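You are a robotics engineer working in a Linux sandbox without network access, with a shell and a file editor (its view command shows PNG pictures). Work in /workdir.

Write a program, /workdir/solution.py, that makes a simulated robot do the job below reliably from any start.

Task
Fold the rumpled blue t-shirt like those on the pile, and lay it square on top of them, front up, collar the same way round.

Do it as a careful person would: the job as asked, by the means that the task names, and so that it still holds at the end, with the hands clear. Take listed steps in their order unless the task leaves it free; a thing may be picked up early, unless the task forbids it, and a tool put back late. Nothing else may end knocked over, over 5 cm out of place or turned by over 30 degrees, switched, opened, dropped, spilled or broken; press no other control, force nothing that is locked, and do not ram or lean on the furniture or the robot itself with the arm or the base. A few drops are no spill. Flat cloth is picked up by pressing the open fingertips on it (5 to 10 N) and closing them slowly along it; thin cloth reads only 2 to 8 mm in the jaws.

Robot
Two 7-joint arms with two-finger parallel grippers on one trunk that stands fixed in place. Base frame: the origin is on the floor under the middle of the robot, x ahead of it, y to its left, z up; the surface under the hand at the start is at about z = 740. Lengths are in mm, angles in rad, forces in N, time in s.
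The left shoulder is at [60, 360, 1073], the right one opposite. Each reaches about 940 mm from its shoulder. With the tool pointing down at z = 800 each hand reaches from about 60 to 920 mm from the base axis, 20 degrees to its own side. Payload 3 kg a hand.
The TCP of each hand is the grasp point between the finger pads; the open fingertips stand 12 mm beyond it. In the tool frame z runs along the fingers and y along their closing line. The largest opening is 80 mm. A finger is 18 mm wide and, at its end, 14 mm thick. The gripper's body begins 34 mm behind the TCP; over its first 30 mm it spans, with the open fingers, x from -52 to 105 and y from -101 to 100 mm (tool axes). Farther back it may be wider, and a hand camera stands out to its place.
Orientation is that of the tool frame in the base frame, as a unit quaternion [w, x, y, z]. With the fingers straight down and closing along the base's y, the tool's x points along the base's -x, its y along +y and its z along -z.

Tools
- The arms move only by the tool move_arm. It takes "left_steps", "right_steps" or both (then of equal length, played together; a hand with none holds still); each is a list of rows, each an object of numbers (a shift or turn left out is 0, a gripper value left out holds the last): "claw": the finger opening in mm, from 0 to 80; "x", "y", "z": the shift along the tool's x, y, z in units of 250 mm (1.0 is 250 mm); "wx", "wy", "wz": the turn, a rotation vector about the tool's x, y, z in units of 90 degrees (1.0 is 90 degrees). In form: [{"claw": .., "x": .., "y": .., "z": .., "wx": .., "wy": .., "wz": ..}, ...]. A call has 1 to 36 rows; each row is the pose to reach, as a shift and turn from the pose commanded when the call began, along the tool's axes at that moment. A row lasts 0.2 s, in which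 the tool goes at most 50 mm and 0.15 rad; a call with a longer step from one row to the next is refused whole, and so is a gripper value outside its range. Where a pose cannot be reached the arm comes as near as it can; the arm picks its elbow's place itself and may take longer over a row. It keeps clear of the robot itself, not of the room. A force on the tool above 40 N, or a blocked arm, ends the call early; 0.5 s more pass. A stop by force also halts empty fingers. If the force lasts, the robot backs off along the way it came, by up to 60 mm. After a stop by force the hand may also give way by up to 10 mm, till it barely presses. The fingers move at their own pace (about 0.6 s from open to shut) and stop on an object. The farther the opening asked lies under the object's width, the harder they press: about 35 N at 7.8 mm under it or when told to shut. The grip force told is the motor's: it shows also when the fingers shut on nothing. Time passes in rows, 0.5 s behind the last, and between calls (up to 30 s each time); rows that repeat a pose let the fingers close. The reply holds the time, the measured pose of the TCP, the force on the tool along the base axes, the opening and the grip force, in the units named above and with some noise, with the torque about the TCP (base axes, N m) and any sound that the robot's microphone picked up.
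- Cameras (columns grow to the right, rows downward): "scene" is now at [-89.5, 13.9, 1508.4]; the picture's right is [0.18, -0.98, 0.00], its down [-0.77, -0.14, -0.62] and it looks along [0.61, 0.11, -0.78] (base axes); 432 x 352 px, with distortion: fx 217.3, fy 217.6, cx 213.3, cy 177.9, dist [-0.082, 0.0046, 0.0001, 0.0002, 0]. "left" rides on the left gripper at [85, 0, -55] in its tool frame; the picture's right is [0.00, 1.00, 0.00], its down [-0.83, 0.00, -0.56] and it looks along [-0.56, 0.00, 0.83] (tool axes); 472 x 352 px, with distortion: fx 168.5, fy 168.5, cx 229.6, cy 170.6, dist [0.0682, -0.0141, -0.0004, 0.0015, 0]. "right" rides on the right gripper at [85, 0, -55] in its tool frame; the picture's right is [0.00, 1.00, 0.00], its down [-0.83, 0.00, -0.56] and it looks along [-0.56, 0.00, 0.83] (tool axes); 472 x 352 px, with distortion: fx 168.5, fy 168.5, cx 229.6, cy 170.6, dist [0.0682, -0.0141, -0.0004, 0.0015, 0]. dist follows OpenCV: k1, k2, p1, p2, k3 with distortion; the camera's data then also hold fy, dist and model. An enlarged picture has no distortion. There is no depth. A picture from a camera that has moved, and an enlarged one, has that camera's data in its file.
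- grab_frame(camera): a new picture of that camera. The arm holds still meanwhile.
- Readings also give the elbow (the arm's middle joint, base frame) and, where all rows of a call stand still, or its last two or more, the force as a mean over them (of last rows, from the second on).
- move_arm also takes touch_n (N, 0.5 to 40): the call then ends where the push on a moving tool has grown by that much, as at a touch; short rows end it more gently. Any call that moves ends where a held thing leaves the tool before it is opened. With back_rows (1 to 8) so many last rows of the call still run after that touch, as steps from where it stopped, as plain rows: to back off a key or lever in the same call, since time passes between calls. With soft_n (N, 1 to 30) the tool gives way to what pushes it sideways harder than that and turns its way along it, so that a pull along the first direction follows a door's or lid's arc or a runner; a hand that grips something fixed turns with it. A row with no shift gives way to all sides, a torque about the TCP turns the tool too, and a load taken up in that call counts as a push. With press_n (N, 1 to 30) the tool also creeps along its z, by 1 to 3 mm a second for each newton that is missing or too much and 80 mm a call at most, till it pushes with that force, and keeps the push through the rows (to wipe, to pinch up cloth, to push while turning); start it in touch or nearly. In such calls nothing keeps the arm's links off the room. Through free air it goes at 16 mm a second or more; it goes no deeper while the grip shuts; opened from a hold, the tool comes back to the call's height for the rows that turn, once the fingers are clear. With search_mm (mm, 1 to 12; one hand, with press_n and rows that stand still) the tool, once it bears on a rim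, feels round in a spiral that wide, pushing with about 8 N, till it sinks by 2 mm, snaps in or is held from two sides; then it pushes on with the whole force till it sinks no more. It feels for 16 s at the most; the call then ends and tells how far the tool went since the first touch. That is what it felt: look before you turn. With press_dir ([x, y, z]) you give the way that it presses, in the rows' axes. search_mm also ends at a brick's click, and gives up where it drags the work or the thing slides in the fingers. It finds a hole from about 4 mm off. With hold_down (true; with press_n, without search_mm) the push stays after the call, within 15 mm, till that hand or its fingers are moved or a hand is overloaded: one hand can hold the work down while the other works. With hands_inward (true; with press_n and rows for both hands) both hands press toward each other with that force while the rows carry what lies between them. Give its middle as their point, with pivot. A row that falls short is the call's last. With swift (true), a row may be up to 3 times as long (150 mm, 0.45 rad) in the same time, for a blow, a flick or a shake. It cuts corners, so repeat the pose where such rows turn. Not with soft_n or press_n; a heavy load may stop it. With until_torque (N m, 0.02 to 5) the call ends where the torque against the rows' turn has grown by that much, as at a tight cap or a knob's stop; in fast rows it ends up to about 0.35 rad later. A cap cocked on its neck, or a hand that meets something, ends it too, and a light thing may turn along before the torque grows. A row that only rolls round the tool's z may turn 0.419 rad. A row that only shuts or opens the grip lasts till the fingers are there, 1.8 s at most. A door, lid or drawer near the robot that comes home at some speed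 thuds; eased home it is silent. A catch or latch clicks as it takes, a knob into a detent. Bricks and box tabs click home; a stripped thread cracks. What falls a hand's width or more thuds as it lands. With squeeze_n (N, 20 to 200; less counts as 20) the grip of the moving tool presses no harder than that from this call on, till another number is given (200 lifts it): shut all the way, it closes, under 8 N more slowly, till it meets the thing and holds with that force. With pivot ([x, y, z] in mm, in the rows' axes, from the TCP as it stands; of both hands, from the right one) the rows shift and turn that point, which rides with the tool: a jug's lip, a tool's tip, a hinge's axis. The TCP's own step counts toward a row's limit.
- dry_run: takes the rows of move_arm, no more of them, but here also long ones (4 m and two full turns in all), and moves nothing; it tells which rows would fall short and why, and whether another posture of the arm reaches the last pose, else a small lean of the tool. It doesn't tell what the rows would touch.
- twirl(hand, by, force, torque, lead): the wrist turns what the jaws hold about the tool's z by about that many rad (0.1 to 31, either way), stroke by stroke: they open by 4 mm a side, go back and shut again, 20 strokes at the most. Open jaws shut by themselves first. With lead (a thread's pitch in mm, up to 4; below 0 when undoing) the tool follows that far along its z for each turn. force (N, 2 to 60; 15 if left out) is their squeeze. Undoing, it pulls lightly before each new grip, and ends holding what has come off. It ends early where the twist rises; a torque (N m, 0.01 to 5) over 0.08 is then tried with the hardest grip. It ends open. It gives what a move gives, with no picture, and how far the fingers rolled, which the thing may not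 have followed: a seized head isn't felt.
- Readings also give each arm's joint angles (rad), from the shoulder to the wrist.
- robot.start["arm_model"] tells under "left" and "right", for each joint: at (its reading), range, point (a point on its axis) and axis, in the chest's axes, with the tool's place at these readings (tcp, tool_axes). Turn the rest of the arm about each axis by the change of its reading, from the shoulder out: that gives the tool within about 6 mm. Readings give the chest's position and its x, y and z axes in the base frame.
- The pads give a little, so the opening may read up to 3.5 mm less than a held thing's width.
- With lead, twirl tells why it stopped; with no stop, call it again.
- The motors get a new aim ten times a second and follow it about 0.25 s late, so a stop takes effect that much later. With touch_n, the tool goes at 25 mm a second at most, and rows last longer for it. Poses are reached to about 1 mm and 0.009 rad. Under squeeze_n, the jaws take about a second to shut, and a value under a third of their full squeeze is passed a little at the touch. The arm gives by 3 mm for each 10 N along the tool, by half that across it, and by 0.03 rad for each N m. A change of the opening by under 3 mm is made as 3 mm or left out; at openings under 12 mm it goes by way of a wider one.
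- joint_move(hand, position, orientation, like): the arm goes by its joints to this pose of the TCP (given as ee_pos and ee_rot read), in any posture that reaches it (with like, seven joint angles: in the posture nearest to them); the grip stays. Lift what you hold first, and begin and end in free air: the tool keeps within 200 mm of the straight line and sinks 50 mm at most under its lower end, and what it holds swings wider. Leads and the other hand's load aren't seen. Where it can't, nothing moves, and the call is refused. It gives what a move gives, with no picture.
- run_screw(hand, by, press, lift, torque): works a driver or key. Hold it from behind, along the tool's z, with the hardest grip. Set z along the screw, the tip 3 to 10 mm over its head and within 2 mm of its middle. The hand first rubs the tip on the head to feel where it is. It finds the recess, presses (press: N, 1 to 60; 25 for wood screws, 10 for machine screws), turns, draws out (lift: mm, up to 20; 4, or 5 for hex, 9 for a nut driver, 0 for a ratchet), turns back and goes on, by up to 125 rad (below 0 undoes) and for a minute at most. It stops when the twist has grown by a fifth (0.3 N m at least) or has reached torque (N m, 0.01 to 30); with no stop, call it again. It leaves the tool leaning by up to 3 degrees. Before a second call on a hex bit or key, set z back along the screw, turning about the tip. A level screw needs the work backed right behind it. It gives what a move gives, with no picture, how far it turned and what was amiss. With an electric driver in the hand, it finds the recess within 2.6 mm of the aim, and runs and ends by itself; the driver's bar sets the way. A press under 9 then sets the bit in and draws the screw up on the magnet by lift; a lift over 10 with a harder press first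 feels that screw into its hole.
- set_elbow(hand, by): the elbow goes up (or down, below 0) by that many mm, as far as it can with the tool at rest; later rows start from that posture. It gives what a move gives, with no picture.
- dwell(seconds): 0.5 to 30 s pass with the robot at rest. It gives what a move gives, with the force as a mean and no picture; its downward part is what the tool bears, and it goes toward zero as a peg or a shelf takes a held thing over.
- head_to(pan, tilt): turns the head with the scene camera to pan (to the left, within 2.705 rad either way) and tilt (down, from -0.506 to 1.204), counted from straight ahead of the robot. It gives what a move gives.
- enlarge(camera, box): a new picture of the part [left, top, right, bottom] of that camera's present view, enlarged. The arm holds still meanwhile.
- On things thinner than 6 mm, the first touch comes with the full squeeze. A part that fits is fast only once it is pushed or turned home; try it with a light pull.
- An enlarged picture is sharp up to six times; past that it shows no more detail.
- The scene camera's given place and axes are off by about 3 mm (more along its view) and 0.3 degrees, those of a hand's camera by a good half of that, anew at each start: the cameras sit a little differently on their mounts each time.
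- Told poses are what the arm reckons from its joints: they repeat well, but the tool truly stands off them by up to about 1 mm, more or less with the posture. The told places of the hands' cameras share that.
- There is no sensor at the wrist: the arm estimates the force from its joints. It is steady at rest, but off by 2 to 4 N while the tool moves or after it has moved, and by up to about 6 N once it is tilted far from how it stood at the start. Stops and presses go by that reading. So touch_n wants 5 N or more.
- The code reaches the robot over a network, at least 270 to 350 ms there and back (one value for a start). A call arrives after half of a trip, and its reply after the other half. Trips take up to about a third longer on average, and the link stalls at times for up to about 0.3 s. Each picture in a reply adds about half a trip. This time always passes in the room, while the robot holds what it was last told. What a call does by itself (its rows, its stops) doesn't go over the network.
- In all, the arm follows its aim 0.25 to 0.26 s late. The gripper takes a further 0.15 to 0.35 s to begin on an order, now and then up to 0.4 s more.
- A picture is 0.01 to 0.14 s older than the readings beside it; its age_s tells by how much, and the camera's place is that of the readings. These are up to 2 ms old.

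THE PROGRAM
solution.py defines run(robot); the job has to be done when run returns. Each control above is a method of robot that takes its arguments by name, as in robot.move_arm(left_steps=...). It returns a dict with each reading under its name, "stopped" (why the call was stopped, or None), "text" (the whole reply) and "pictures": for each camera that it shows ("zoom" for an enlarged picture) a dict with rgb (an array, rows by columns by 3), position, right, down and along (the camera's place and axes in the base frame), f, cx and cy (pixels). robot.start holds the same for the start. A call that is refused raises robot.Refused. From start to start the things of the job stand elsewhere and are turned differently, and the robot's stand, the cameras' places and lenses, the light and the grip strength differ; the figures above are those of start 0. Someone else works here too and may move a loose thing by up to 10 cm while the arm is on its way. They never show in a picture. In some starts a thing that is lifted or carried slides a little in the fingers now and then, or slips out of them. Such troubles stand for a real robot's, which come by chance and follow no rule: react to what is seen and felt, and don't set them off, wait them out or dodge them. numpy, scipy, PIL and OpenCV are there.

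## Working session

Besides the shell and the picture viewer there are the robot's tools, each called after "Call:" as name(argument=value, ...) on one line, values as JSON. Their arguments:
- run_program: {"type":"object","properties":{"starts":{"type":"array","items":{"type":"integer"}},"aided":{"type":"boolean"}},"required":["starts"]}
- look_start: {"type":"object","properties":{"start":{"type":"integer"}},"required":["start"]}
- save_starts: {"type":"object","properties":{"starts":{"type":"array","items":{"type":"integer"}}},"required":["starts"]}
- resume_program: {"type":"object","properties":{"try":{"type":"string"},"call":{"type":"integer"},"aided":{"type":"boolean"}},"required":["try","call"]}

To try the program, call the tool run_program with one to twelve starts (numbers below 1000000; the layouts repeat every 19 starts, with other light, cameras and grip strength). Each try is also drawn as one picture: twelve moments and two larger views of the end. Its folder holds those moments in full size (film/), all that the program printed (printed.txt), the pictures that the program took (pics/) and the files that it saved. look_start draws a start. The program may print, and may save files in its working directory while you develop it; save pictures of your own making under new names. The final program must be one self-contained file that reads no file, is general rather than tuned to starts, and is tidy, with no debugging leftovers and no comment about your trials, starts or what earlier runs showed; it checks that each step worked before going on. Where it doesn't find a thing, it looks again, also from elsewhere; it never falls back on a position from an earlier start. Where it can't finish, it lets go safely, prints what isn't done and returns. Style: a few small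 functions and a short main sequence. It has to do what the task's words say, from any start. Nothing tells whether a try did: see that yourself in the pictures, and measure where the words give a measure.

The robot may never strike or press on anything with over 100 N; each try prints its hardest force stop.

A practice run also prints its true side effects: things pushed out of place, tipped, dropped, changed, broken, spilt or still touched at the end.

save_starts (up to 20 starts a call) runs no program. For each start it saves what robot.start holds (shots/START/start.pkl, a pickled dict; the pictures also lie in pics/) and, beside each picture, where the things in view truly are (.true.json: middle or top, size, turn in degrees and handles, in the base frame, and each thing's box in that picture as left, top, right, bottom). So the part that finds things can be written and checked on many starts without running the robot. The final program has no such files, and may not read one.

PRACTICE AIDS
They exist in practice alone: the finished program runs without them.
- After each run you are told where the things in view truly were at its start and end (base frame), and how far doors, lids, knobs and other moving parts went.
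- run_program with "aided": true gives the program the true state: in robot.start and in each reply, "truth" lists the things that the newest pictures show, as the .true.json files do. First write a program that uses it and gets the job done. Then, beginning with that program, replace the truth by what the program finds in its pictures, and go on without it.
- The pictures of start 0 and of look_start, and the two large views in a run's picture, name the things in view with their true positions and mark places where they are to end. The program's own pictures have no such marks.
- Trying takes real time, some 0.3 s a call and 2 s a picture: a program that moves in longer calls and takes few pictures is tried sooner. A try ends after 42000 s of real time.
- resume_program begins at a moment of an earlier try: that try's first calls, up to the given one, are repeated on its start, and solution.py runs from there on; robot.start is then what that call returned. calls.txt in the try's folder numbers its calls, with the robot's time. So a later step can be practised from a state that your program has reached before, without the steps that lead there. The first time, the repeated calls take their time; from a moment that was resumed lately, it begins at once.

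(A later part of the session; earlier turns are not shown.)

View /workdir/tmp/sheet.png

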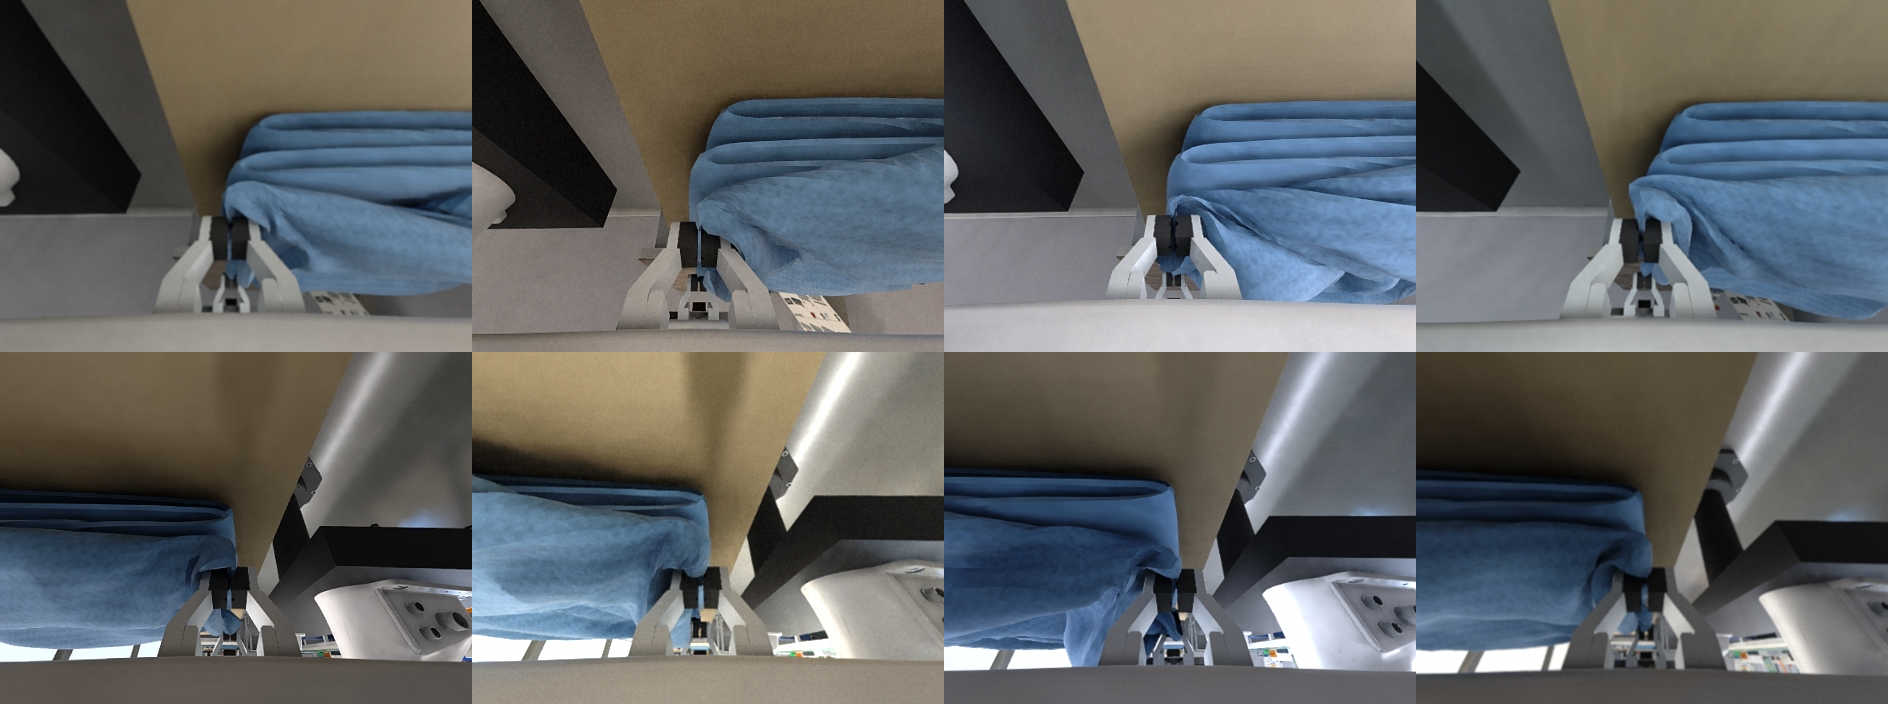

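```bash
cd /workdir && ls && cat main.py && cat var.py && cat dev.py && cat mk.sh && cat sh.py
```

```text
__pycache__
core.py
dev.py
ex
kin.py
lib.py
main.py
mk.sh
pics
runs
sh.py
sheet.py
shots
solution.py
start0
steps.py
t1.py
t2.py
tmp
var.py
"""Folds the rumpled t-shirt like those on the pile and lays it on top of them.

The shirt is shaken out by its hem and laid on its front. The hem and then the two sides are
folded onto its back, and the packet is turned over onto the pile. Lengths in mm, angles in degrees.
"""
import cv2
import numpy as np
from scipy import ndimage
from scipy.spatial.transform import Rotation

HANDS = ("left", "right")
SIDE = {"left": 1, "right": -1}
SHOULDER = {"left": np.array([60.0, 360.0, 1073.0]), "right": np.array([60.0, -360.0, 1073.0])}
DOWN = np.diag([-1.0, 1.0, -1.0])
AHEAD = np.array([1.0, 0.0])
TABLE = 740.0
CELL = 2.0
GRID = np.stack(np.meshgrid(np.arange(150, 1150, CELL), np.arange(-800, 800, CELL), indexing="ij"), -1)


class Failed(Exception):
    """A step did not work."""


class Missed(Failed):
    """A pinch holds no cloth; the step can be tried again."""


def unit(v):
    return np.asarray(v, float) / np.linalg.norm(v)


def left_of(v):
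    return np.array([-v[1], v[0]])


def heading(v):
    return np.degrees(np.arctan2(v[1], v[0]))


def at(p, height):
    return np.array([p[0], p[1], TABLE + height])


# ---------------------------------------------------------------- poses

def tool(yaw, pitch=0.0, roll=0.0):
    """Fingers down and turned by yaw, then swung toward the tool's own x by pitch and its y by roll."""
    swing = Rotation.from_rotvec(np.stack([-np.asarray(roll), pitch, 0 * pitch], -1), degrees=True)
    return Rotation.from_euler("z", yaw, degrees=True).as_matrix() @ DOWN @ swing.as_matrix()


def strain(hand, p, rot):
    """How far the wrist would lie outside its range of distances from the shoulder."""
    d = p - 207 * rot[..., 2] - SHOULDER[hand]
    along = (d * rot[..., 2]).sum(-1)
    span = np.hypot(np.sqrt((d * d).sum(-1) - along ** 2) - 88, along)
    return np.maximum(0, np.maximum(span - 700, 250 - span))


def pose(hand, p, yaw, pitch=(-60, 60), roll=60):
    """The pose at p that is within reach and leans least, within the given bounds."""
    a, b = np.mgrid[pitch[0]:pitch[1] + 1:2, -roll:roll + 1:2].reshape(2, -1).astype(float)
    rots = tool(yaw, a, b)
    return p, rots[np.argmin(strain(hand, p, rots) + 0.1 * np.hypot(a, b))]


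def spot(hand, p, height, yaw, pitch=(-24, 40)):
    """The pose whose two fingertips are level and that high over p."""
    _, rot = pose(hand, at(p, height + 12), yaw, pitch, 0)
    return at(p, height + 9 * abs(rot[2, 0])) - 12 * rot[:, 2], rot


def view_pose(p, height=460):
    """The pose that puts a hand's camera over p."""
    rot = tool(0, 15.0, 0.0)
    return at(p, height) - rot @ [85, 0, -55], rot


class Arms:
    """The two arms, moved by poses (place, axes) in the base frame."""

    def __init__(self, robot):
        self.robot, self.state = robot, robot.start

    def now(self, hand):
        w, x, y, z = self.state[hand + "_ee_rot"]
        return np.array(self.state[hand + "_ee_pos"]), Rotation.from_quat([x, y, z, w]).as_matrix()

    def rows(self, hand, track, claws):
        p0, r0 = self.now(hand)
        rows = []
        for (p, rot), claw in zip(track, claws):
            step = [*(r0.T @ (p - p0) / 250), *(Rotation.from_matrix(r0.T @ rot).as_rotvec() / (np.pi / 2))]
            rows.append(dict(zip(("x", "y", "z", "wx", "wy", "wz"), map(float, step))))
            if claw is not None:
                rows[-1]["claw"] = float(claw)
        return rows

    def play(self, tracks, claws=(None,) * 36, **options):
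        """One call: each hand follows its track, a pose for each row."""
        self.state = self.robot.move_arm(**{h + "_steps": self.rows(h, t, claws) for h, t in tracks.items()}, **options)
        miss = max(np.linalg.norm(self.now(h)[0] - t[-1][0]) for h, t in tracks.items())
        if self.state["stopped"] or miss > 25:
            raise Failed(self.state["stopped"] or "a hand fell %.0f mm short of its place" % miss)

    def go(self, *stations, claw=None, step=45.0, rest=0):
        """Take the hands through the stations, each a pose for every hand that is to move."""
        tracks = {h: [self.now(h)] for h in stations[0]}
        for station in stations:
            legs = {h: (*tracks[h][-1], p, Rotation.from_matrix(tracks[h][-1][1].T @ rot).as_rotvec())
                    for h, (p, rot) in station.items()}
            n = 1 + int(max(max(np.linalg.norm(p - p0) / step, np.linalg.norm(w) / 0.135) for p0, _, p, w in legs.values()))
            for h, (p0, r0, p, w) in legs.items():
                tracks[h] += [(p0 + (p - p0) * k, r0 @ Rotation.from_rotvec(w * k).as_matrix()) for k in np.arange(1, n + 1) / n]
        tracks = {h: t[1:] + t[-1:] * rest for h, t in tracks.items()}
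        for i in range(0, max(map(len, tracks.values())), 22):
            self.play({h: t[i:i + 22] for h, t in tracks.items()}, [claw] * 22)

    def shifted(self, hands, by):
        return {h: (self.now(h)[0] + by, self.now(h)[1]) for h in hands}

    def claw(self, hands, openings, **options):
        self.play({h: [self.now(h)] * len(openings) for h in hands}, openings, **options)

    def empty(self, hands):
        return [h for h in hands if self.state[h + "_opening"] < 1.2]

    def picture(self, camera):
        return self.robot.grab_frame(camera=camera)["pictures"][camera]


# ---------------------------------------------------------------- pictures

def project(pic, points):
    d = points - pic["position"]
    depth = np.maximum(d @ pic["along"], 1.0)
    x, y = d @ pic["right"] / depth, d @ pic["down"] / depth
    k1, k2, p1, p2, k3 = pic.get("dist", np.zeros(5))
    r2 = np.minimum(x * x + y * y, 4.0)
    bend = 1 + k1 * r2 + k2 * r2 ** 2 + k3 * r2 ** 3
    x, y = x * bend + 2 * p1 * x * y + p2 * (r2 + 2 * x * x), y * bend + p1 * (r2 + 2 * y * y) + 2 * p2 * x * y
    return pic["f"] * x + pic["cx"], pic.get("fy", pic["f"]) * y + pic["cy"]


def from_above(pic, height):
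    """The picture redrawn on GRID for things that high over the table; black where it shows nothing."""
    u, v = project(pic, np.dstack([GRID, np.full(GRID.shape[:2], TABLE + height)]))
    return cv2.remap(pic["rgb"], u.astype(np.float32), v.astype(np.float32), cv2.INTER_LINEAR)


def blue_and_wood(view):
    """Masks of the blue cloth and of the wooden top, by a split of the colours that follows the light."""
    rgb = cv2.GaussianBlur(view.astype(np.float32), (0, 0), 0.8)
    tint = (rgb[..., 2] - rgb[..., 0]) / (rgb[..., 2] + rgb[..., 0] + 20)
    lit = tint[rgb.sum(-1) > 150]
    blue, wood = np.percentile(lit, 97), np.percentile(lit, 10)
    share = (tint - wood) / (blue - wood)
    core = ndimage.binary_opening(share > np.where(rgb[..., 2] > 240, 0.5, 0.75), iterations=3)
    return ndimage.binary_dilation(core, iterations=4, mask=share > 0.5), share < 0.25


def patches(mask, least=15000):
    """The connected parts of a mask, each as an array of points, the largest first."""
    labels, _ = ndimage.label(ndimage.binary_fill_holes(mask))
    sizes = np.bincount(labels.ravel())[1:] * CELL ** 2
    return [GRID[labels == i + 1] for i in np.argsort(-sizes) if sizes[i] >= least]


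def patch_at(mask, p):
    return min(patches(mask), key=lambda points: np.linalg.norm(points - p, axis=1).min())


def tip(points, direction):
    """The point of a patch that lies farthest in this direction."""
    reach = points @ unit(direction)
    return points[reach > reach.max() - 3].mean(0)


class Box:
    """The rectangle round a patch; its axis v points away from the robot and u to the left."""

    def __init__(self, points):
        corners = cv2.boxPoints(cv2.minAreaRect(points.astype(np.float32))).astype(float)
        self.v = unit(max((corners[i] - corners[i - 1] for i in range(4)), key=lambda e: unit(e)[0]))
        self.u, self.middle = left_of(self.v), corners.mean(0)
        self.length, self.width = np.ptp(points @ self.v), np.ptp(points @ self.u)

    def covers(self, points, margin):
        d = points - self.middle
        return (abs(d @ self.v) < self.length / 2 + margin) & (abs(d @ self.u) < self.width / 2 + margin)


def far_edge(points):
    """Ends and outward normal of the straight edge of a patch that lies away from the robot."""
    v = AHEAD
    for _ in range(2):
        along, across = points @ v, points @ left_of(v)
        lo, hi = np.percentile(across[along > along.max() - 60], [0.5, 99.5])
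        places = np.linspace(lo + 25, hi - 25, 15)
        slope, offset = np.polyfit(places, [along[abs(across - a) < 4].max() for a in places], 1)
        ends = {h: a * left_of(v) + (offset + slope * a) * v for h, a in (("left", hi), ("right", lo))}
        v = -left_of(unit(ends["left"] - ends["right"]))
    return ends, v


def collar(points, v):
    """The middle between the two tips of the collar, at the end of the patch opposite to v."""
    hull = cv2.convexHull(points.astype(np.float32))[:, 0].astype(float)
    near = hull[hull @ v < (hull @ v).min() + 45]
    middle = np.median(points @ left_of(v))
    tips = [tip(near[s * (near @ left_of(v) - middle) > 0], -v + 0.1 * s * left_of(v)) for s in (1, -1)]
    return (tips[0] + tips[1]) / 2


def overview(arms):
    """The shirt, the pile and the x of the table's near edge, as the scene camera sees them."""
    blue, wood = blue_and_wood(from_above(arms.picture("scene"), 10))
    shirt, pile = patches(blue)[:2]
    top = patches(ndimage.binary_opening(wood, iterations=4))[0]
    edge = np.median([top[top[:, 1] == y, 0].min() for y in np.unique(shirt[:, 1]) if (top[:, 1] == y).any()])
    return shirt, pile, edge


def survey(arms, centre, pile, height=10, name="survey"):
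    """The shirt round centre, each half seen by the hand above it."""
    arms.go({h: view_pose(centre + [0, SIDE[h] * 200]) for h in HANDS}, rest=1)
    views = [from_above(arms.picture(h), height) for h in HANDS]
    mask = np.where(GRID[..., 1] > centre[1], *[blue_and_wood(view)[0] for view in views])
    survey.view = np.where((GRID[..., 1] > centre[1])[..., None], *views); survey.mask = mask  #D
    return patch_at(mask & ~pile.covers(GRID, 8), centre)


def look_at_pile(arms, p, height=28, name="pile"):
    hand = "left" if p[1] > 0 else "right"
    arms.go({hand: view_pose(p - [20, 0])}, rest=1)
    view = from_above(arms.picture(hand), height)
    draw(name, view, blue_and_wood(view)[0]); arms.robot.enlarge(camera=hand, box=[140, 0, 320, 170])  #D
    return Box(patch_at(blue_and_wood(view)[0], p))


# ---------------------------------------------------------------- cloth

def pinch(arms, grips, opening, thick):
    """Press the open fingertips on the cloth and shut them; grips holds (place, yaw, pitch bounds) by hand."""
    above = [{h: spot(h, p, z, yaw, pitch) for h, (p, yaw, pitch) in grips.items()} for z in (110, 50, thick + 5)]
    arms.go(*above[:2], claw=opening)
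    arms.go(above[2], step=25)
    arms.claw(grips, [opening] * 4 + [0, 0], press_n=7)
    if arms.empty(grips):
        raise Missed("the %s hand caught no cloth" % arms.empty(grips)[0])


def let_go(arms, opening=35):
    arms.claw(HANDS, [opening] * 2)
    arms.go({h: (arms.now(h)[0] - 60 * arms.now(h)[1][:, 2], arms.now(h)[1]) for h in HANDS}, step=30)


def attempt(step, arms, *args):
    """Do a step; after a missed pinch it looks anew and takes a little more cloth."""
    for extra in (0, 4, 8):
        try:
            return step(arms, *args, extra)
        except Missed as miss:
            log("MISSED", miss)  #D
            reason = miss
            let_go(arms)
    raise reason


def spread_and_fold_hem(arms, extra):
    """Hang the shirt by its hem, lay it out on its front with the collar near, and fold the hem back."""
    shirt, pile, edge = overview(arms)
    pile = Box(pile)
    shirt = survey(arms, np.array([shirt[:, 0].min() + 150, shirt[:, 1].mean()]), pile)
    corners = {h: tip(shirt, (-1, SIDE[h])) for h in HANDS}
    draw("start", survey.view, survey.mask, corners.values())  #D
    u = unit(corners["left"] - corners["right"])
    v, hem = -left_of(u), (corners["left"] + corners["right"]) / 2
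    pinch(arms, {h: (corners[h] + (11 + extra) * unit(v - SIDE[h] * u), heading(v) + SIDE[h] * 45, (-24, 40)) for h in HANDS}, 40, 3)
    lane = max(pile.middle[1] + pile.width / 2 + 320, 40)

    def held(x, z, y=lane):
        return {h: pose(h, at((x, y + SIDE[h] * 225), z), SIDE[h] * 45) for h in HANDS}

    arms.go(arms.shifted(HANDS, [20, 0, 50]), held(hem[0] + 150, 300, (hem[1] + lane) / 2), held(hem[0] + 120, 690), held(edge - 25, 690), rest=2)
    arms.go(held(edge - 15, 560), held(edge + 285, 420), held(edge + 525, 260))
    laid = patch_at(blue_and_wood(from_above(arms.picture("scene"), 3))[0] & (GRID[..., 0] > edge - 10), (edge + 120, lane))
    neck = laid[abs(laid[:, 1] - lane) < 120, 0].min()
    log("edge", edge, "neck", neck - edge)  #D
    snap(arms, "drag", edge - 20, edge + 600, lane - 350, lane + 350)  #D
    arms.go(held(edge + 420, 270), held(neck + 230, 180), held(neck + 115, 60), held(neck + 100, 25), step=35)
    let_go(arms)
    return np.array([neck + 170, lane]), pile


def fold_side(arms, side, centre, pile, extra):
    """Fold one side and its sleeve onto the shirt's back."""
    shirt = survey(arms, centre, pile)
    ends, v = far_edge(shirt)
    s, other = SIDE[side], HANDS[side == "left"]
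    out = s * left_of(v)
    line = collar(shirt, v) + 141 * out
    log(side, "length", np.ptp(shirt @ v), "v", heading(v), "neck", collar(shirt, v), "other edge", [round(-((shirt - collar(shirt, v)) @ out)[abs((shirt - line) @ v - a) < 4].min()) for a in (70, 130, 200, 270, 330)])  #D
    sleeve = tip(shirt, out - 0.3 * v)
    grips = {side: (ends[side] - (10 + extra) * out - 18 * v, 0, (-24, 40)),
             other: (sleeve - (V["sleeve"] + extra) * unit(out - 0.7 * v), s * 50, (-24, -20))}
    while strain(other, *spot(other, grips[other][0], 3, heading(v) + s * 50, (-24, -20))) > 12:
        grips[other][0][:] += 3 * unit(-out - 0.4 * v)
    draw("side", survey.view, survey.mask, [g[0] for g in grips.values()] + [sleeve], [(line - 400 * v, line + 400 * v)])  #D

    def swung(angle):
        station = {}
        for h, (p, yaw, pitch) in grips.items():
            radius, part = (p - line) @ out, angle / np.pi
            place = p - out * (radius - (radius - (32 if h == side else 14) * part) * np.cos(angle)) - 5 * part * v
            station[h] = spot(h, place, 3 + 0.8 * radius * np.sin(angle) + 18 * part, heading(v) + yaw * np.cos(angle), pitch)
        return station

    aside = spot(other, np.array([sleeve[0], line[1] - s * 200]), 200, heading(v) + s * 50, (-24, -20))
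    arms.go({side: spot(side, grips[side][0], 150, heading(v)), other: aside})
    pinch(arms, {h: (p, heading(v) + yaw, pitch) for h, (p, yaw, pitch) in grips.items()}, 42, 6)
    arms.go(*map(swung, np.linspace(0, np.pi, 9)[1:]))
    let_go(arms)
    arms.go({h: pose(h, arms.now(h)[0] + [0, SIDE[h] * 110, 120], 0) for h in HANDS})


def stack(arms, centre, pile, extra):
    """Lift the packet by its folded end, swing the collar out over the pile and lay it down toward the robot."""
    shirt = survey(arms, centre, pile)
    ends, v = far_edge(shirt)
    draw("package", survey.view, survey.mask, ends.values()); b = Box(shirt); log("package", b.length, b.width, np.linalg.norm(ends["left"] - ends["right"]))  #D
    pile = look_at_pile(arms, pile.middle)
    log("pile", pile.middle, heading(pile.v), pile.length, pile.width)  #D
    half = np.linalg.norm(ends["left"] - ends["right"]) / 2 - V["side"]
    grip = (ends["left"] + ends["right"]) / 2 - (V["din"] + extra) * v
    length = np.ptp(shirt @ v) - 12

    def held(p, z, v, roll=60, half=half):
        return {h: pose(h, at(p + SIDE[h] * half * left_of(v), z), heading(v) - SIDE[h] * 90, (-60, -18), roll) for h in HANDS}

    pinch(arms, {h: (grip + SIDE[h] * half * left_of(v), heading(v) - SIDE[h] * 90, (-18, -18)) for h in HANDS}, V["w"], 12)
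    arms.go(held(grip - 25 * v, 80, v), held(grip - 150 * v, 270, v), held(grip - 240 * v, length + 70, v), step=40)
    snap(arms, "hang", grip[0] - 300, grip[0] - 200, grip[1] - 250, grip[1] + 250, 450)  #D
    top, v = 39, pile.v
    near = pile.middle + (3 - length / 2 + 8) * v
    out = length - V["short"]
    while max(strain(h, *p) for h, p in held(near + out * v, top + length + 20, v).items()) > 10:
        out -= 3
    log("short", length - out)  #D
    farthest = held(near + out * v, top + length + 20, v)
    swing = [{h: (p + [*(d * v), z], rot) for h, (p, rot) in farthest.items()} for d, z in V["swing"]]
    arms.go(swing[0], step=35, rest=6)
    snap(arms, "over", pile.middle[0] - 250, pile.middle[0] + 250, pile.middle[1] - 250, pile.middle[1] + 250, 400)  #D
    arms.play({h: [station[h] for station in swing[1:]] for h in HANDS}, swift=True)
    snap(arms, "land", pile.middle[0] - 250, pile.middle[0] + 300, pile.middle[1] - 250, pile.middle[1] + 250, 250)  #D
    arms.go(held(near + 162 * v, top + 205, v), held(near + 75 * v, top + 120, v, 0), held(near + 25 * v, top + 55, v, 0), held(near, top + 28, v, 0), step=30)
    arms.picture("right"); arms.picture("left")  #D
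    arms.claw(HANDS, [16] * 2)
    arms.go(held(near - 30 * v, top + 28, v, 0), claw=30, step=10)
    arms.go(held(near - 30 * v, top + 100, v, 0), step=30)
    arms.go(held(near + 100 * v, top + 300, v))
    arms.go({"left": view_pose(np.array([450, 250])), "right": view_pose(pile.middle)})
    done = look_at_pile(arms, pile.middle, 45, "done")
    log("done", done.middle - pile.middle, done.length, done.width)  #D
    snap(arms, "done", pile.middle[0] - 220, pile.middle[0] + 220, pile.middle[1] - 180, pile.middle[1] + 180, 60)  #D


def main(robot):
    arms = Arms(robot)
    variant(robot)  #D
    centre, pile = attempt(spread_and_fold_hem, arms)
    for side in ("right", "left"):
        attempt(fold_side, arms, side, centre, pile)
    attempt(stack, arms, centre, pile)

V = {}
def variant(robot):
    no = start_no(robot); k = {0: 0, 1: 1, 2: 2, 3: 3, 4: 4, 5: 5, 6: 6, 7: 7, 8: 8, 9: 9, 11: 10, 13: 11}.get(no, 0)
    V["sleeve"] = [17, 10][k % 2]
    V["side"], V["din"], V["w"] = [(30, 6, 50), (36, 10, 56), (30, 2, 56)][k % 3]
    V["short"] = 45
    V["swing"] = [
        [(-150, 5), (-100, 5), (-50, 5), (0, 0), (-5, -45), (-35, -90), (-75, -120)],
        [(-150, 5), (-75, 5), (0, 0), (-2, -30), (-35, -90), (-75, -120)],
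        [(-150, 5), (-75, 5), (0, -10), (-25, -80), (-75, -120)]][(k // 2) % 3]
    log("variant", V)


# ---------------------------------------------------------------- dev hooks
import time as _time, pickle as _pickle, traceback as _tb
_T0 = _time.time(); _N = [0]
def log(*a):
    with open("log.txt", "a") as f:
        print(*[np.round(x, 1).tolist() if isinstance(x, (np.ndarray, float, np.floating)) else x for x in a], file=f)

class Spy:
    def __init__(s, r): s.r = r; s.start = r.start; s.Refused = r.Refused; s.clock = r.start.get("clock", 0)
    def __getattr__(s, name):
        def call(**kw):
            out = getattr(s.r, name)(**kw); _N[0] += 1
            if "left_ee_pos" in out:
                s.clock = out["clock"]
                extra = out["text"].split("head pan, tilt")[-1].split("\n", 1)[1:] 
                log(f"#{_N[0]} {name} t={out['clock']:.1f}/{_time.time()-_T0:.0f}", *[f"{h[0]}{np.round(out[h+'_ee_pos']).astype(int).tolist()} F{out[h+'_wrist_force'][2]} o{out[h+'_opening']} q{np.round(out[h+'_joint angles'],1).tolist()}".replace(", ",",") for h in HANDS], *[e.replace("\n", " | ")[:300] for e in extra])
            if out.get("pictures") and out.get("truth"):
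                t = out["truth"]; t = t if isinstance(t, list) else t["things"]
                for x in t:
                    if x["name"] == "blue t-shirt":
                        d = str({k: v for k, v in x.items() if k not in ("name", "box")}).replace(".0", "").replace("'", "")
                        if d != s.__dict__.get("d"): log("   truth", d)
                        s.__dict__["d"] = d
            return out
        return call

def snap(arms, name, x0=230, x1=900, y0=-250, y1=500, h1=0):
    if not hasattr(arms, "scene0"): arms.scene0 = arms.picture("scene")
    u, v = project(arms.scene0, np.array([[x, y, z] for x in (x0, x1) for y in (y0, y1) for z in (TABLE, TABLE + h1)], float))
    p = arms.robot.enlarge(camera="scene", box=[int(max(u.min(), 0)), int(max(v.min(), 0)), int(min(u.max(), 432)), int(min(v.max(), 352))])["pictures"]["zoom"]
    _N[0] += 0
    cv2.imwrite(f"s{_N[0]:03d}_{name}.png", p["rgb"][..., ::-1].copy())
    return p

def draw(name, view, mask=None, marks=(), lines=()):
    o = view.copy()
    if mask is not None:
        cs, _ = cv2.findContours(mask.astype(np.uint8), cv2.RETR_LIST, cv2.CHAIN_APPROX_NONE); cv2.drawContours(o, cs, -1, (255, 0, 0), 1)
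    px = lambda p: (int(round((p[1] - GRID[0, 0, 1]) / CELL)), int(round((p[0] - GRID[0, 0, 0]) / CELL)))
    for p in marks: cv2.circle(o, px(p), 2, (255, 255, 0), -1)
    for a, b in lines: cv2.line(o, px(a), px(b), (0, 255, 0), 1)
    cv2.imwrite(f"v{_N[0]:03d}_{name}.png", np.ascontiguousarray(o[::-1, ::-1, ::-1]))

def start_no(robot):
    return STARTS.get((round(float(robot.start["pictures"]["scene"]["f"]), 1), round(robot.start["left_ee_pos"][0])), -1)

def run(robot):
    try:
        main(Spy(robot))
    except Exception as e:
        log(_tb.format_exc()); print("EXC", repr(e)[:200])
STARTS = {(217.3, 499): 0, (243.0, 429): 1, (220.1, 611): 2, (228.1, 511): 3, (234.6, 554): 4, (205.6, 610): 5, (237.3, 487): 6, (248.8, 595): 7, (253.9, 463): 8, (224.4, 513): 9, (209.0, 462): 10, (229.5, 515): 11, (209.5, 639): 12, (231.9, 628): 13, (237.6, 457): 14, (246.5, 512): 15, (250.2, 593): 16, (208.2, 528): 17, (228.7, 501): 18, (219.1, 474): 19}
#!/bin/bash
cd /workdir; cat main.py var.py dev.py > solution.py; python3 -m py_compile solution.py
import sys,glob,cv2,numpy as np,os,re
# sh.py run regex cols scale [crop r0 r1 c0 c1]
runs=sorted(glob.glob(f'/workdir/runs/{sys.argv[1]}*'),key=lambda r:[int(x) for x in re.findall(r'\d+',os.path.basename(r))])
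cols=int(sys.argv[3]); sc=float(sys.argv[4]); ims=[]
for run in runs:
  for f in sorted(glob.glob(run+'/*.png'))+sorted(glob.glob(run+'/pics/*.png')):
    if not re.search(sys.argv[2],f[len(run)+1:]): continue
    im=cv2.imread(f)
    if os.path.basename(f).startswith('v'):
        x0,x1,y0,y1=map(int,sys.argv[5:9]) if len(sys.argv)>5 else (200,900,-350,550)
        im=im[(1150-x1)//2:(1150-x0)//2,(800-y1)//2:(800-y0)//2]
    im=cv2.resize(im,None,fx=sc,fy=sc,interpolation=cv2.INTER_CUBIC if sc>1 else cv2.INTER_AREA)
    cv2.putText(im,os.path.basename(run)[4:].replace('start','')+' '+os.path.basename(f)[:-4],(4,14),0,0.45,(0,255,255),1); ims.append(im)
H=max(i.shape[0] for i in ims); W=max(i.shape[1] for i in ims)
ims=[cv2.copyMakeBorder(i,0,H-i.shape[0],0,W-i.shape[1],0) for i in ims]
while len(ims)%cols: ims.append(np.zeros_like(ims[0]))
cv2.imwrite('/workdir/tmp/sheet.png',np.vstack([np.hstack(ims[i:i+cols]) for i in range(0,len(ims),cols)]))
```

View /workdir/start0/pics/000_scene.png

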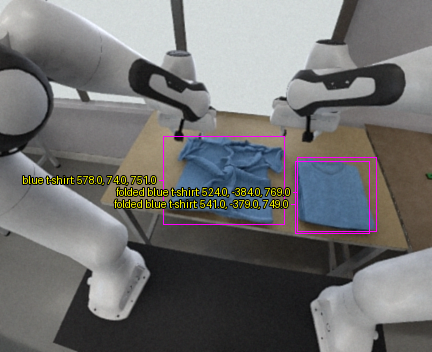

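```bash
cd /workdir && ls runs | tail -30; ls runs/013_start3 runs/013_start3/pics; cat runs/013_start3/log.txt | cut -c1-330 | tail -50; cat shots/3/pics/*scene*.true.json
```

```text
008_start7
008_start8
008_start9
009_start7
010_start7
011_start0
012_start0
012_start1
012_start11
012_start13
012_start2
012_start3
012_start4
012_start5
012_start6
012_start7
012_start8
012_start9
013_start0
013_start1
013_start11
013_start13
013_start2
013_start3
013_start4
013_start5
013_start6
013_start7
013_start8
013_start9
runs/013_start3:
calls.txt
film
film.png
log.txt
pics
printed.txt
s013_drag.png
s049_hang.png
s051_over.png
s053_land.png
s065_done.png
solution.py
v004_start.png
v019_side.png
v030_side.png
v041_package.png
v043_pile.png
v063_done.png

runs/013_start3/pics:
000_left.json
000_left.png
000_right.json
000_right.png
000_scene.json
000_scene.png
001_scene.json
001_scene.png
003_left.json
003_left.png
004_right.json
004_right.png
014_scene.json
014_scene.png
015_scene.json
015_scene.png
016_zoom.json
016_zoom.png
022_left.json
022_left.png
023_right.json
023_right.png
038_left.json
038_left.png
039_right.json
039_right.png
053_left.json
053_left.png
054_right.json
054_right.png
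056_right.json
056_right.png
057_zoom.json
057_zoom.png
064_zoom.json
064_zoom.png
067_zoom.json
067_zoom.png
069_zoom.json
069_zoom.png
072_right.json
072_right.png
073_left.json
073_left.png
081_right.json
081_right.png
082_zoom.json
082_zoom.png
083_zoom.json
083_zoom.png
#15 move_arm t=31.4/373 l[372,265,765] F0.5 o35.4 q[0.3,0.3,-0.0,2.9,-0.0,-0.0,1.1] r[372,-186,766] F-0.9 o35.4 q[0.4,0.3,0.1,2.8,-0.2,0.1,1.5]
#16 move_arm t=32.8/385 l[372,265,824] F-1.6 o35.4 q[0.3,-0.0,0.0,3.0,0.0,0.2,1.1] r[372,-186,826] F0.3 o35.4 q[0.3,0.0,0.2,2.9,-0.0,0.2,1.3]
#17 move_arm t=35.5/387 l[510,239,1125] F-1.7 o35.4 q[0.3,-0.1,-0.1,2.0,0.1,1.5,0.2] r[509,-160,1125] F-0.9 o35.4 q[0.2,-0.1,0.1,2.0,0.1,1.5,0.4]
   truth {centre: [470, 50, 746], corners: [[389, 352, 747], [378, -255, 748], [629, -199, 741], [630, 297, 741]], top_z: 775, own_corners: [[382, 284, 747], [364, -199, 750], [380, -220, 759], [394, 320, 766]], lies_open: 0.51, neck: [282, 55, 742]}
right length 373.3 v -0.6 neck [269.0, 55.5] other edge [225, 294, 277, 249, 244]
#20 move_arm t=39.0/389 l[377,118,953] F0.0 o35.4 q[0.7,-0.3,-0.1,2.9,0.2,0.2,-0.4] r[613,-188,902] F0.4 o35.4 q[0.2,0.3,0.1,2.1,-0.0,0.7,0.3]
#21 move_arm t=42.0/391 l[383,-241,805] F0.4 o42.6 q[1.1,0.7,-0.0,1.9,-0.3,0.2,0.4] r[614,-188,801] F-1.3 o42.6 q[0.2,0.5,0.1,2.1,-0.1,0.5,0.4]
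#22 move_arm t=43.3/397 l[383,-242,766] F0.2 o42.6 q[1.1,0.8,-0.0,1.9,-0.3,0.1,0.4] r[614,-188,764] F0.9 o42.6 q[0.2,0.6,0.1,2.1,-0.1,0.4,0.4]
#23 move_arm t=46.3/453 l[386,-244,758] F8.3 o3.5 q[1.1,0.8,-0.0,1.8,-0.3,0.1,0.4] r[614,-186,756] F6.3 o2.3 q[0.2,0.6,0.1,2.1,-0.1,0.4,0.4]
#24 move_arm t=51.1/531 l[382,55,772] F2.9 o3.5 q[1.6,0.5,-0.7,2.5,0.0,0.3,1.8] r[609,-23,771] F3.3 o2.3 q[0.5,0.7,0.1,1.8,-0.1,0.6,0.6]
#25 move_arm t=57.6/646 l[382,55,772] F0.6 o35.4 q[1.7,0.5,-0.7,2.5,0.0,0.3,1.8] r[610,-23,771] F0.8 o35.4 q[0.5,0.7,0.1,1.8,-0.1,0.6,0.6]
#26 move_arm t=59.0/665 l[367,40,829] F-1.7 o35.4 q[2.0,0.4,-1.0,2.5,0.1,0.5,1.8] r[609,-24,830] F-1.0 o35.4 q[0.5,0.6,0.1,1.8,-0.1,0.7,0.6]
#27 move_arm t=61.5/676 l[367,150,949] F-1.7 o35.4 q[1.7,-0.7,-1.1,2.7,-0.8,0.9,1.2] r[609,-133,950] F-1.1 o35.4 q[0.3,0.3,0.1,2.0,-0.0,0.8,0.4]
#28 move_arm t=63.7/677 l[510,238,1125] F-1.6 o35.4 q[1.8,-0.7,-1.3,2.0,-0.5,1.6,0.7] r[510,-161,1125] F0.5 o35.4 q[0.3,-0.1,0.1,2.0,0.1,1.5,0.4]
   truth {centre: [471, 87, 750], corners: [[391, 352, 747], [302, -89, 765], [638, -74, 752], [632, 293, 748]], top_z: 792, own_corners: [[381, 282, 746], [398, -21, 751], [375, 50, 769], [396, 320, 766]], lies_open: 0.4, neck: [282, 55, 742]}
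left length 375.2 v 0.5 neck [269.0, 55.5] other edge [144, 145, 147, 146, 142]
#31 move_arm t=67.4/680 l[618,280,902] F0.6 o35.4 q[2.1,-0.8,-1.9,2.1,-1.0,1.0,0.8] r[391,-6,954] F-1.5 o35.4 q[0.6,-0.1,0.3,2.7,0.2,0.2,-0.2]
#32 move_arm t=70.2/681 l[617,280,803] F-0.2 o42.3 q[2.2,-1.0,-2.1,2.1,-1.2,0.9,0.9] r[395,338,806] F-1.0 o42.3 q[1.0,0.9,0.2,1.5,-0.4,0.5,0.6]
#33 move_arm t=71.6/690 l[617,281,762] F-0.2 o42.3 q[2.3,-1.0,-2.2,2.0,-1.2,0.9,0.9] r[396,337,765] F-0.1 o42.3 q[1.0,1.0,0.1,1.4,-0.5,0.4,0.6]
#34 move_arm t=74.6/736 l[617,280,757] F6.4 o2.3 q[2.3,-1.0,-2.2,2.0,-1.2,0.8,0.9] r[400,340,758] F6.9 o3.5 q[1.0,1.1,0.1,1.4,-0.5,0.4,0.6]
#35 move_arm t=79.2/818 l[612,150,770] F3.1 o2.3 q[2.5,-1.1,-2.1,1.9,-1.2,0.9,1.1] r[393,71,772] F0.4 o3.2 q[1.5,0.6,-0.5,2.1,-0.1,0.6,2.0]
#36 move_arm t=85.2/913 l[612,151,770] F1.3 o35.4 q[2.5,-1.1,-2.1,1.9,-1.2,0.9,1.1] r[392,72,771] F-1.0 o35.4 q[1.5,0.6,-0.5,2.1,-0.1,0.6,2.0]
#37 move_arm t=86.7/939 l[612,152,829] F-0.6 o35.4 q[2.5,-1.0,-2.0,2.0,-1.1,1.0,1.0] r[379,88,828] F-2.4 o35.4 q[1.7,0.6,-0.7,2.1,0.0,0.7,1.9]
#38 move_arm t=89.0/954 l[613,261,950] F-1.0 o35.4 q[2.1,-0.8,-1.7,2.1,-0.9,1.1,0.8] r[378,-22,948] F-0.1 o35.4 q[1.5,-0.1,-0.7,2.5,-0.1,0.7,0.9]
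#39 move_arm t=91.2/955 l[510,240,1125] F-0.6 o35.4 q[1.8,-0.7,-1.3,2.0,-0.5,1.6,0.7] r[510,-160,1125] F-0.9 o35.4 q[1.4,-0.1,-1.0,2.0,0.0,1.5,0.4]
   truth {centre: [472, 60, 753], corners: [[303, 195, 750], [303, -89, 766], [641, -69, 753], [631, 197, 749]], top_z: 800, own_corners: [[398, 125, 760], [399, -21, 751], [377, 46, 767], [404, 68, 768]], lies_open: 0.3, neck: [282, 55, 742]}
package 374.0 302.0 286.0
#42 move_arm t=95.0/958 l[510,240,1125] F-1.2 o35.4 q[1.8,-0.7,-1.3,2.0,-0.5,1.6,0.7] r[534,-488,1126] F-1.0 o35.4 q[1.2,-0.2,-1.3,1.9,-0.2,1.5,-0.1]
pile [469.2, -486.2] 1.0 355.4 281.2
#45 move_arm t=100.1/961 l[632,180,804] F-1.3 o50.5 q[2.2,-1.4,-1.9,2.0,-1.3,0.9,-0.7] r[632,-52,802] F-0.5 o50.2 q[2.7,-1.0,-2.2,1.9,-0.8,0.6,-0.7]
#46 move_arm t=101.3/971 l[632,182,771] F0.6 o50.5 q[2.2,-1.4,-1.9,1.9,-1.3,0.9,-0.7] r[632,-52,772] F-0.5 o50.2 q[2.7,-1.1,-2.2,1.8,-0.9,0.6,-0.7]
#47 move_arm t=104.9/1041 l[632,179,763] F6.4 o2.0 q[2.2,-1.4,-2.0,1.9,-1.3,0.9,-0.7] r[632,-48,762] F7.4 o2.6 q[2.7,-1.1,-2.3,1.8,-0.9,0.6,-0.7]
#48 move_arm t=109.1/1112 l[392,178,1170] F-0.4 o2.0 q[1.7,-1.2,-0.9,2.4,-0.7,1.4,-0.4] r[392,-48,1169] F-0.8 o2.6 q[1.8,-0.8,-0.9,2.3,-0.5,1.2,-0.4]
   truth {centre: [378, 57, 998], corners: [[302, -69, 854], [398, -66, 1151], [414, 186, 1146], [320, 172, 848]], top_z: 1171, own_corners: [[361, 106, 929], [381, -18, 916], [340, 50, 908], [337, 74, 936]], lies_open: 09, neck: [368, 47, 804]}
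short 45.0
#50 move_arm t=116.3/1201 l[462,-374,1164] F-0.7 o2.0 q[1.5,0.7,-0.5,1.4,0.9,0.0,-1.2] r[468,-600,1166] F-0.4 o2.6 q[1.2,-1.4,-1.1,1.9,-0.8,1.9,-1.3]
   truth {centre: [462, -499, 992], corners: [[358, -409, 886], [387, -622, 849], [493, -603, 1107], [478, -351, 938]], top_z: 1177, own_corners: [[356, -420, 886], [471, -581, 910], [412, -525, 897], [469, -355, 925]], lies_open: 09, neck: [468, -525, 794]}
#52 move_arm t=119.2/1243 l[540,-372,1041] F-0.2 o2.0 q[1.1,0.9,-0.0,1.2,1.1,-0.1,-1.6] r[543,-598,1042] F-0.2 o2.6 q[1.4,-1.4,-1.3,1.9,-1.0,1.7,-1.3]
   truth {centre: [574, -500, 879], corners: [[535, -618, 960], [659, -623, 758], [688, -434, 758], [487, -365, 820]], top_z: 1052, own_corners: [[571, -402, 781], [608, -564, 817], [537, -534, 781], [503, -389, 800]], lies_open: 0.13, neck: [664, -520, 759]}
#54 move_arm t=123.9/1328 l[298,-376,808] F1.9 o2.0 q[1.6,1.0,-0.4,1.4,0.8,0.6,-0.8] r[302,-601,807] F3.1 o2.6 q[0.6,-1.4,-1.8,2.6,-1.3,1.3,-1.6]
   truth {centre: [445, -498, 795], corners: [[296, -355, 784], [299, -621, 798], [619, -632, 798], [647, -435, 783]], top_z: 825, own_corners: [[530, -391, 785], [525, -556, 810], [502, -532, 781], [458, -389, 780]], lies_open: 0.26, neck: [635, -513, 781]}
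   truth {centre: [445, -498, 795], corners: [[296, -355, 784], [299, -621, 798], [619, -632, 799], [647, -435, 783]], top_z: 825, own_corners: [[529, -391, 785], [525, -556, 810], [502, -532, 781], [458, -389, 780]], lies_open: 0.26, neck: [635, -513, 781]}
#57 move_arm t=126.3/1370 l[297,-376,807] F0.4 o15.9 q[1.6,1.0,-0.4,1.4,0.8,0.6,-0.8] r[302,-601,806] F0.9 o15.4 q[0.6,-1.4,-1.8,2.6,-1.3,1.3,-1.6]
#58 move_arm t=127.9/1394 l[268,-377,808] F-1.5 o29.9 q[1.7,1.0,-0.5,1.4,0.8,0.6,-0.7] r[271,-603,807] F0.0 o29.6 q[0.5,-1.4,-1.8,2.7,-1.3,1.3,-1.7]
#59 move_arm t=129.8/1420 l[267,-376,878] F-0.3 o29.9 q[1.5,0.8,-0.3,1.5,0.5,0.6,-0.6] r[271,-603,879] F-1.2 o29.6 q[0.4,-1.4,-1.6,2.7,-1.2,1.4,-1.7]
#60 move_arm t=132.2/1421 l[397,-374,1080] F-0.8 o29.9 q[1.3,0.8,-0.3,1.0,0.4,1.1,-0.6] r[401,-602,1080] F-0.4 o29.6 q[0.8,-1.2,-1.2,2.3,-0.7,1.6,-1.5]
#61 move_arm t=136.0/1423 l[514,250,1126] F-0.5 o29.9 q[1.1,-0.2,-0.8,2.0,-0.1,1.5,0.3] r[536,-487,1124] F-0.3 o29.6 q[1.2,-0.2,-1.4,1.9,-0.3,1.5,-0.0]
#62 move_arm t=137.2/1424 l[516,250,1125] F-1.4 o29.9 q[1.1,-0.2,-0.8,2.0,-0.1,1.5,0.3] r[517,-485,1125] F-0.2 o29.6 q[1.1,-0.3,-1.2,2.0,-0.3,1.6,0.0]
   truth {centre: [446, -499, 795], corners: [[288, -363, 797], [293, -621, 789], [619, -632, 798], [648, -435, 781]], top_z: 826, own_corners: [[530, -391, 785], [526, -555, 809], [502, -532, 780], [458, -389, 780]], lies_open: 0.27, neck: [636, -513, 781]}
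done [-10.2, -9.8] 362.0 292.0
{"time_s": 0.0, "things": [{"name": "blue t-shirt", "centre": [563.0, 4.0, 751.0], "corners": [[303.0, -189.0, 754.0], [714.0, -261.0, 752.0], [754.0, 218.0, 760.0], [323.0, 244.0, 764.0]], "top_z": 785.0, "own_corners": [[337.0, 253.0, 742.0], [305.0, -187.0, 741.0], [681.0, -265.0, 763.0], [726.0, 224.0, 741.0]], "lies_open": 0.56, "neck": [720.0, -23.0, 742.0], "box": [139, 136, 260, 221]}, {"name": "folded blue t-shirt", "centre": [474.0, -484.0, 769.0], "size": [286.0, 372.0, 20.0], "yaw": -89.0, "tilt": 0, "foot_top_z": [760.0, 779.0], "box": [279, 146, 367, 215]}, {"name": "folded blue t-shirt", "centre": [491.0, -479.0, 749.0], "size": [286.0, 372.0, 20.0], "yaw": -91.0, "tilt": 0, "foot_top_z": [736.0, 762.0], "box": [277, 153, 361, 216]}]}
```

```bash
cd /workdir && python3 sh.py 013_ 's0.*_done' 4 0.6 && cp tmp/sheet.png tmp/a.png && python3 sh.py 012_ 's0.*_done' 4 0.6 && cp tmp/sheet.png tmp/b.png;  python3 sh.py 013_ 'v0.*_package' 5 1.3 230 750 -150 350 && cp tmp/sheet.png tmp/c.png
```

```text
(no output)
```

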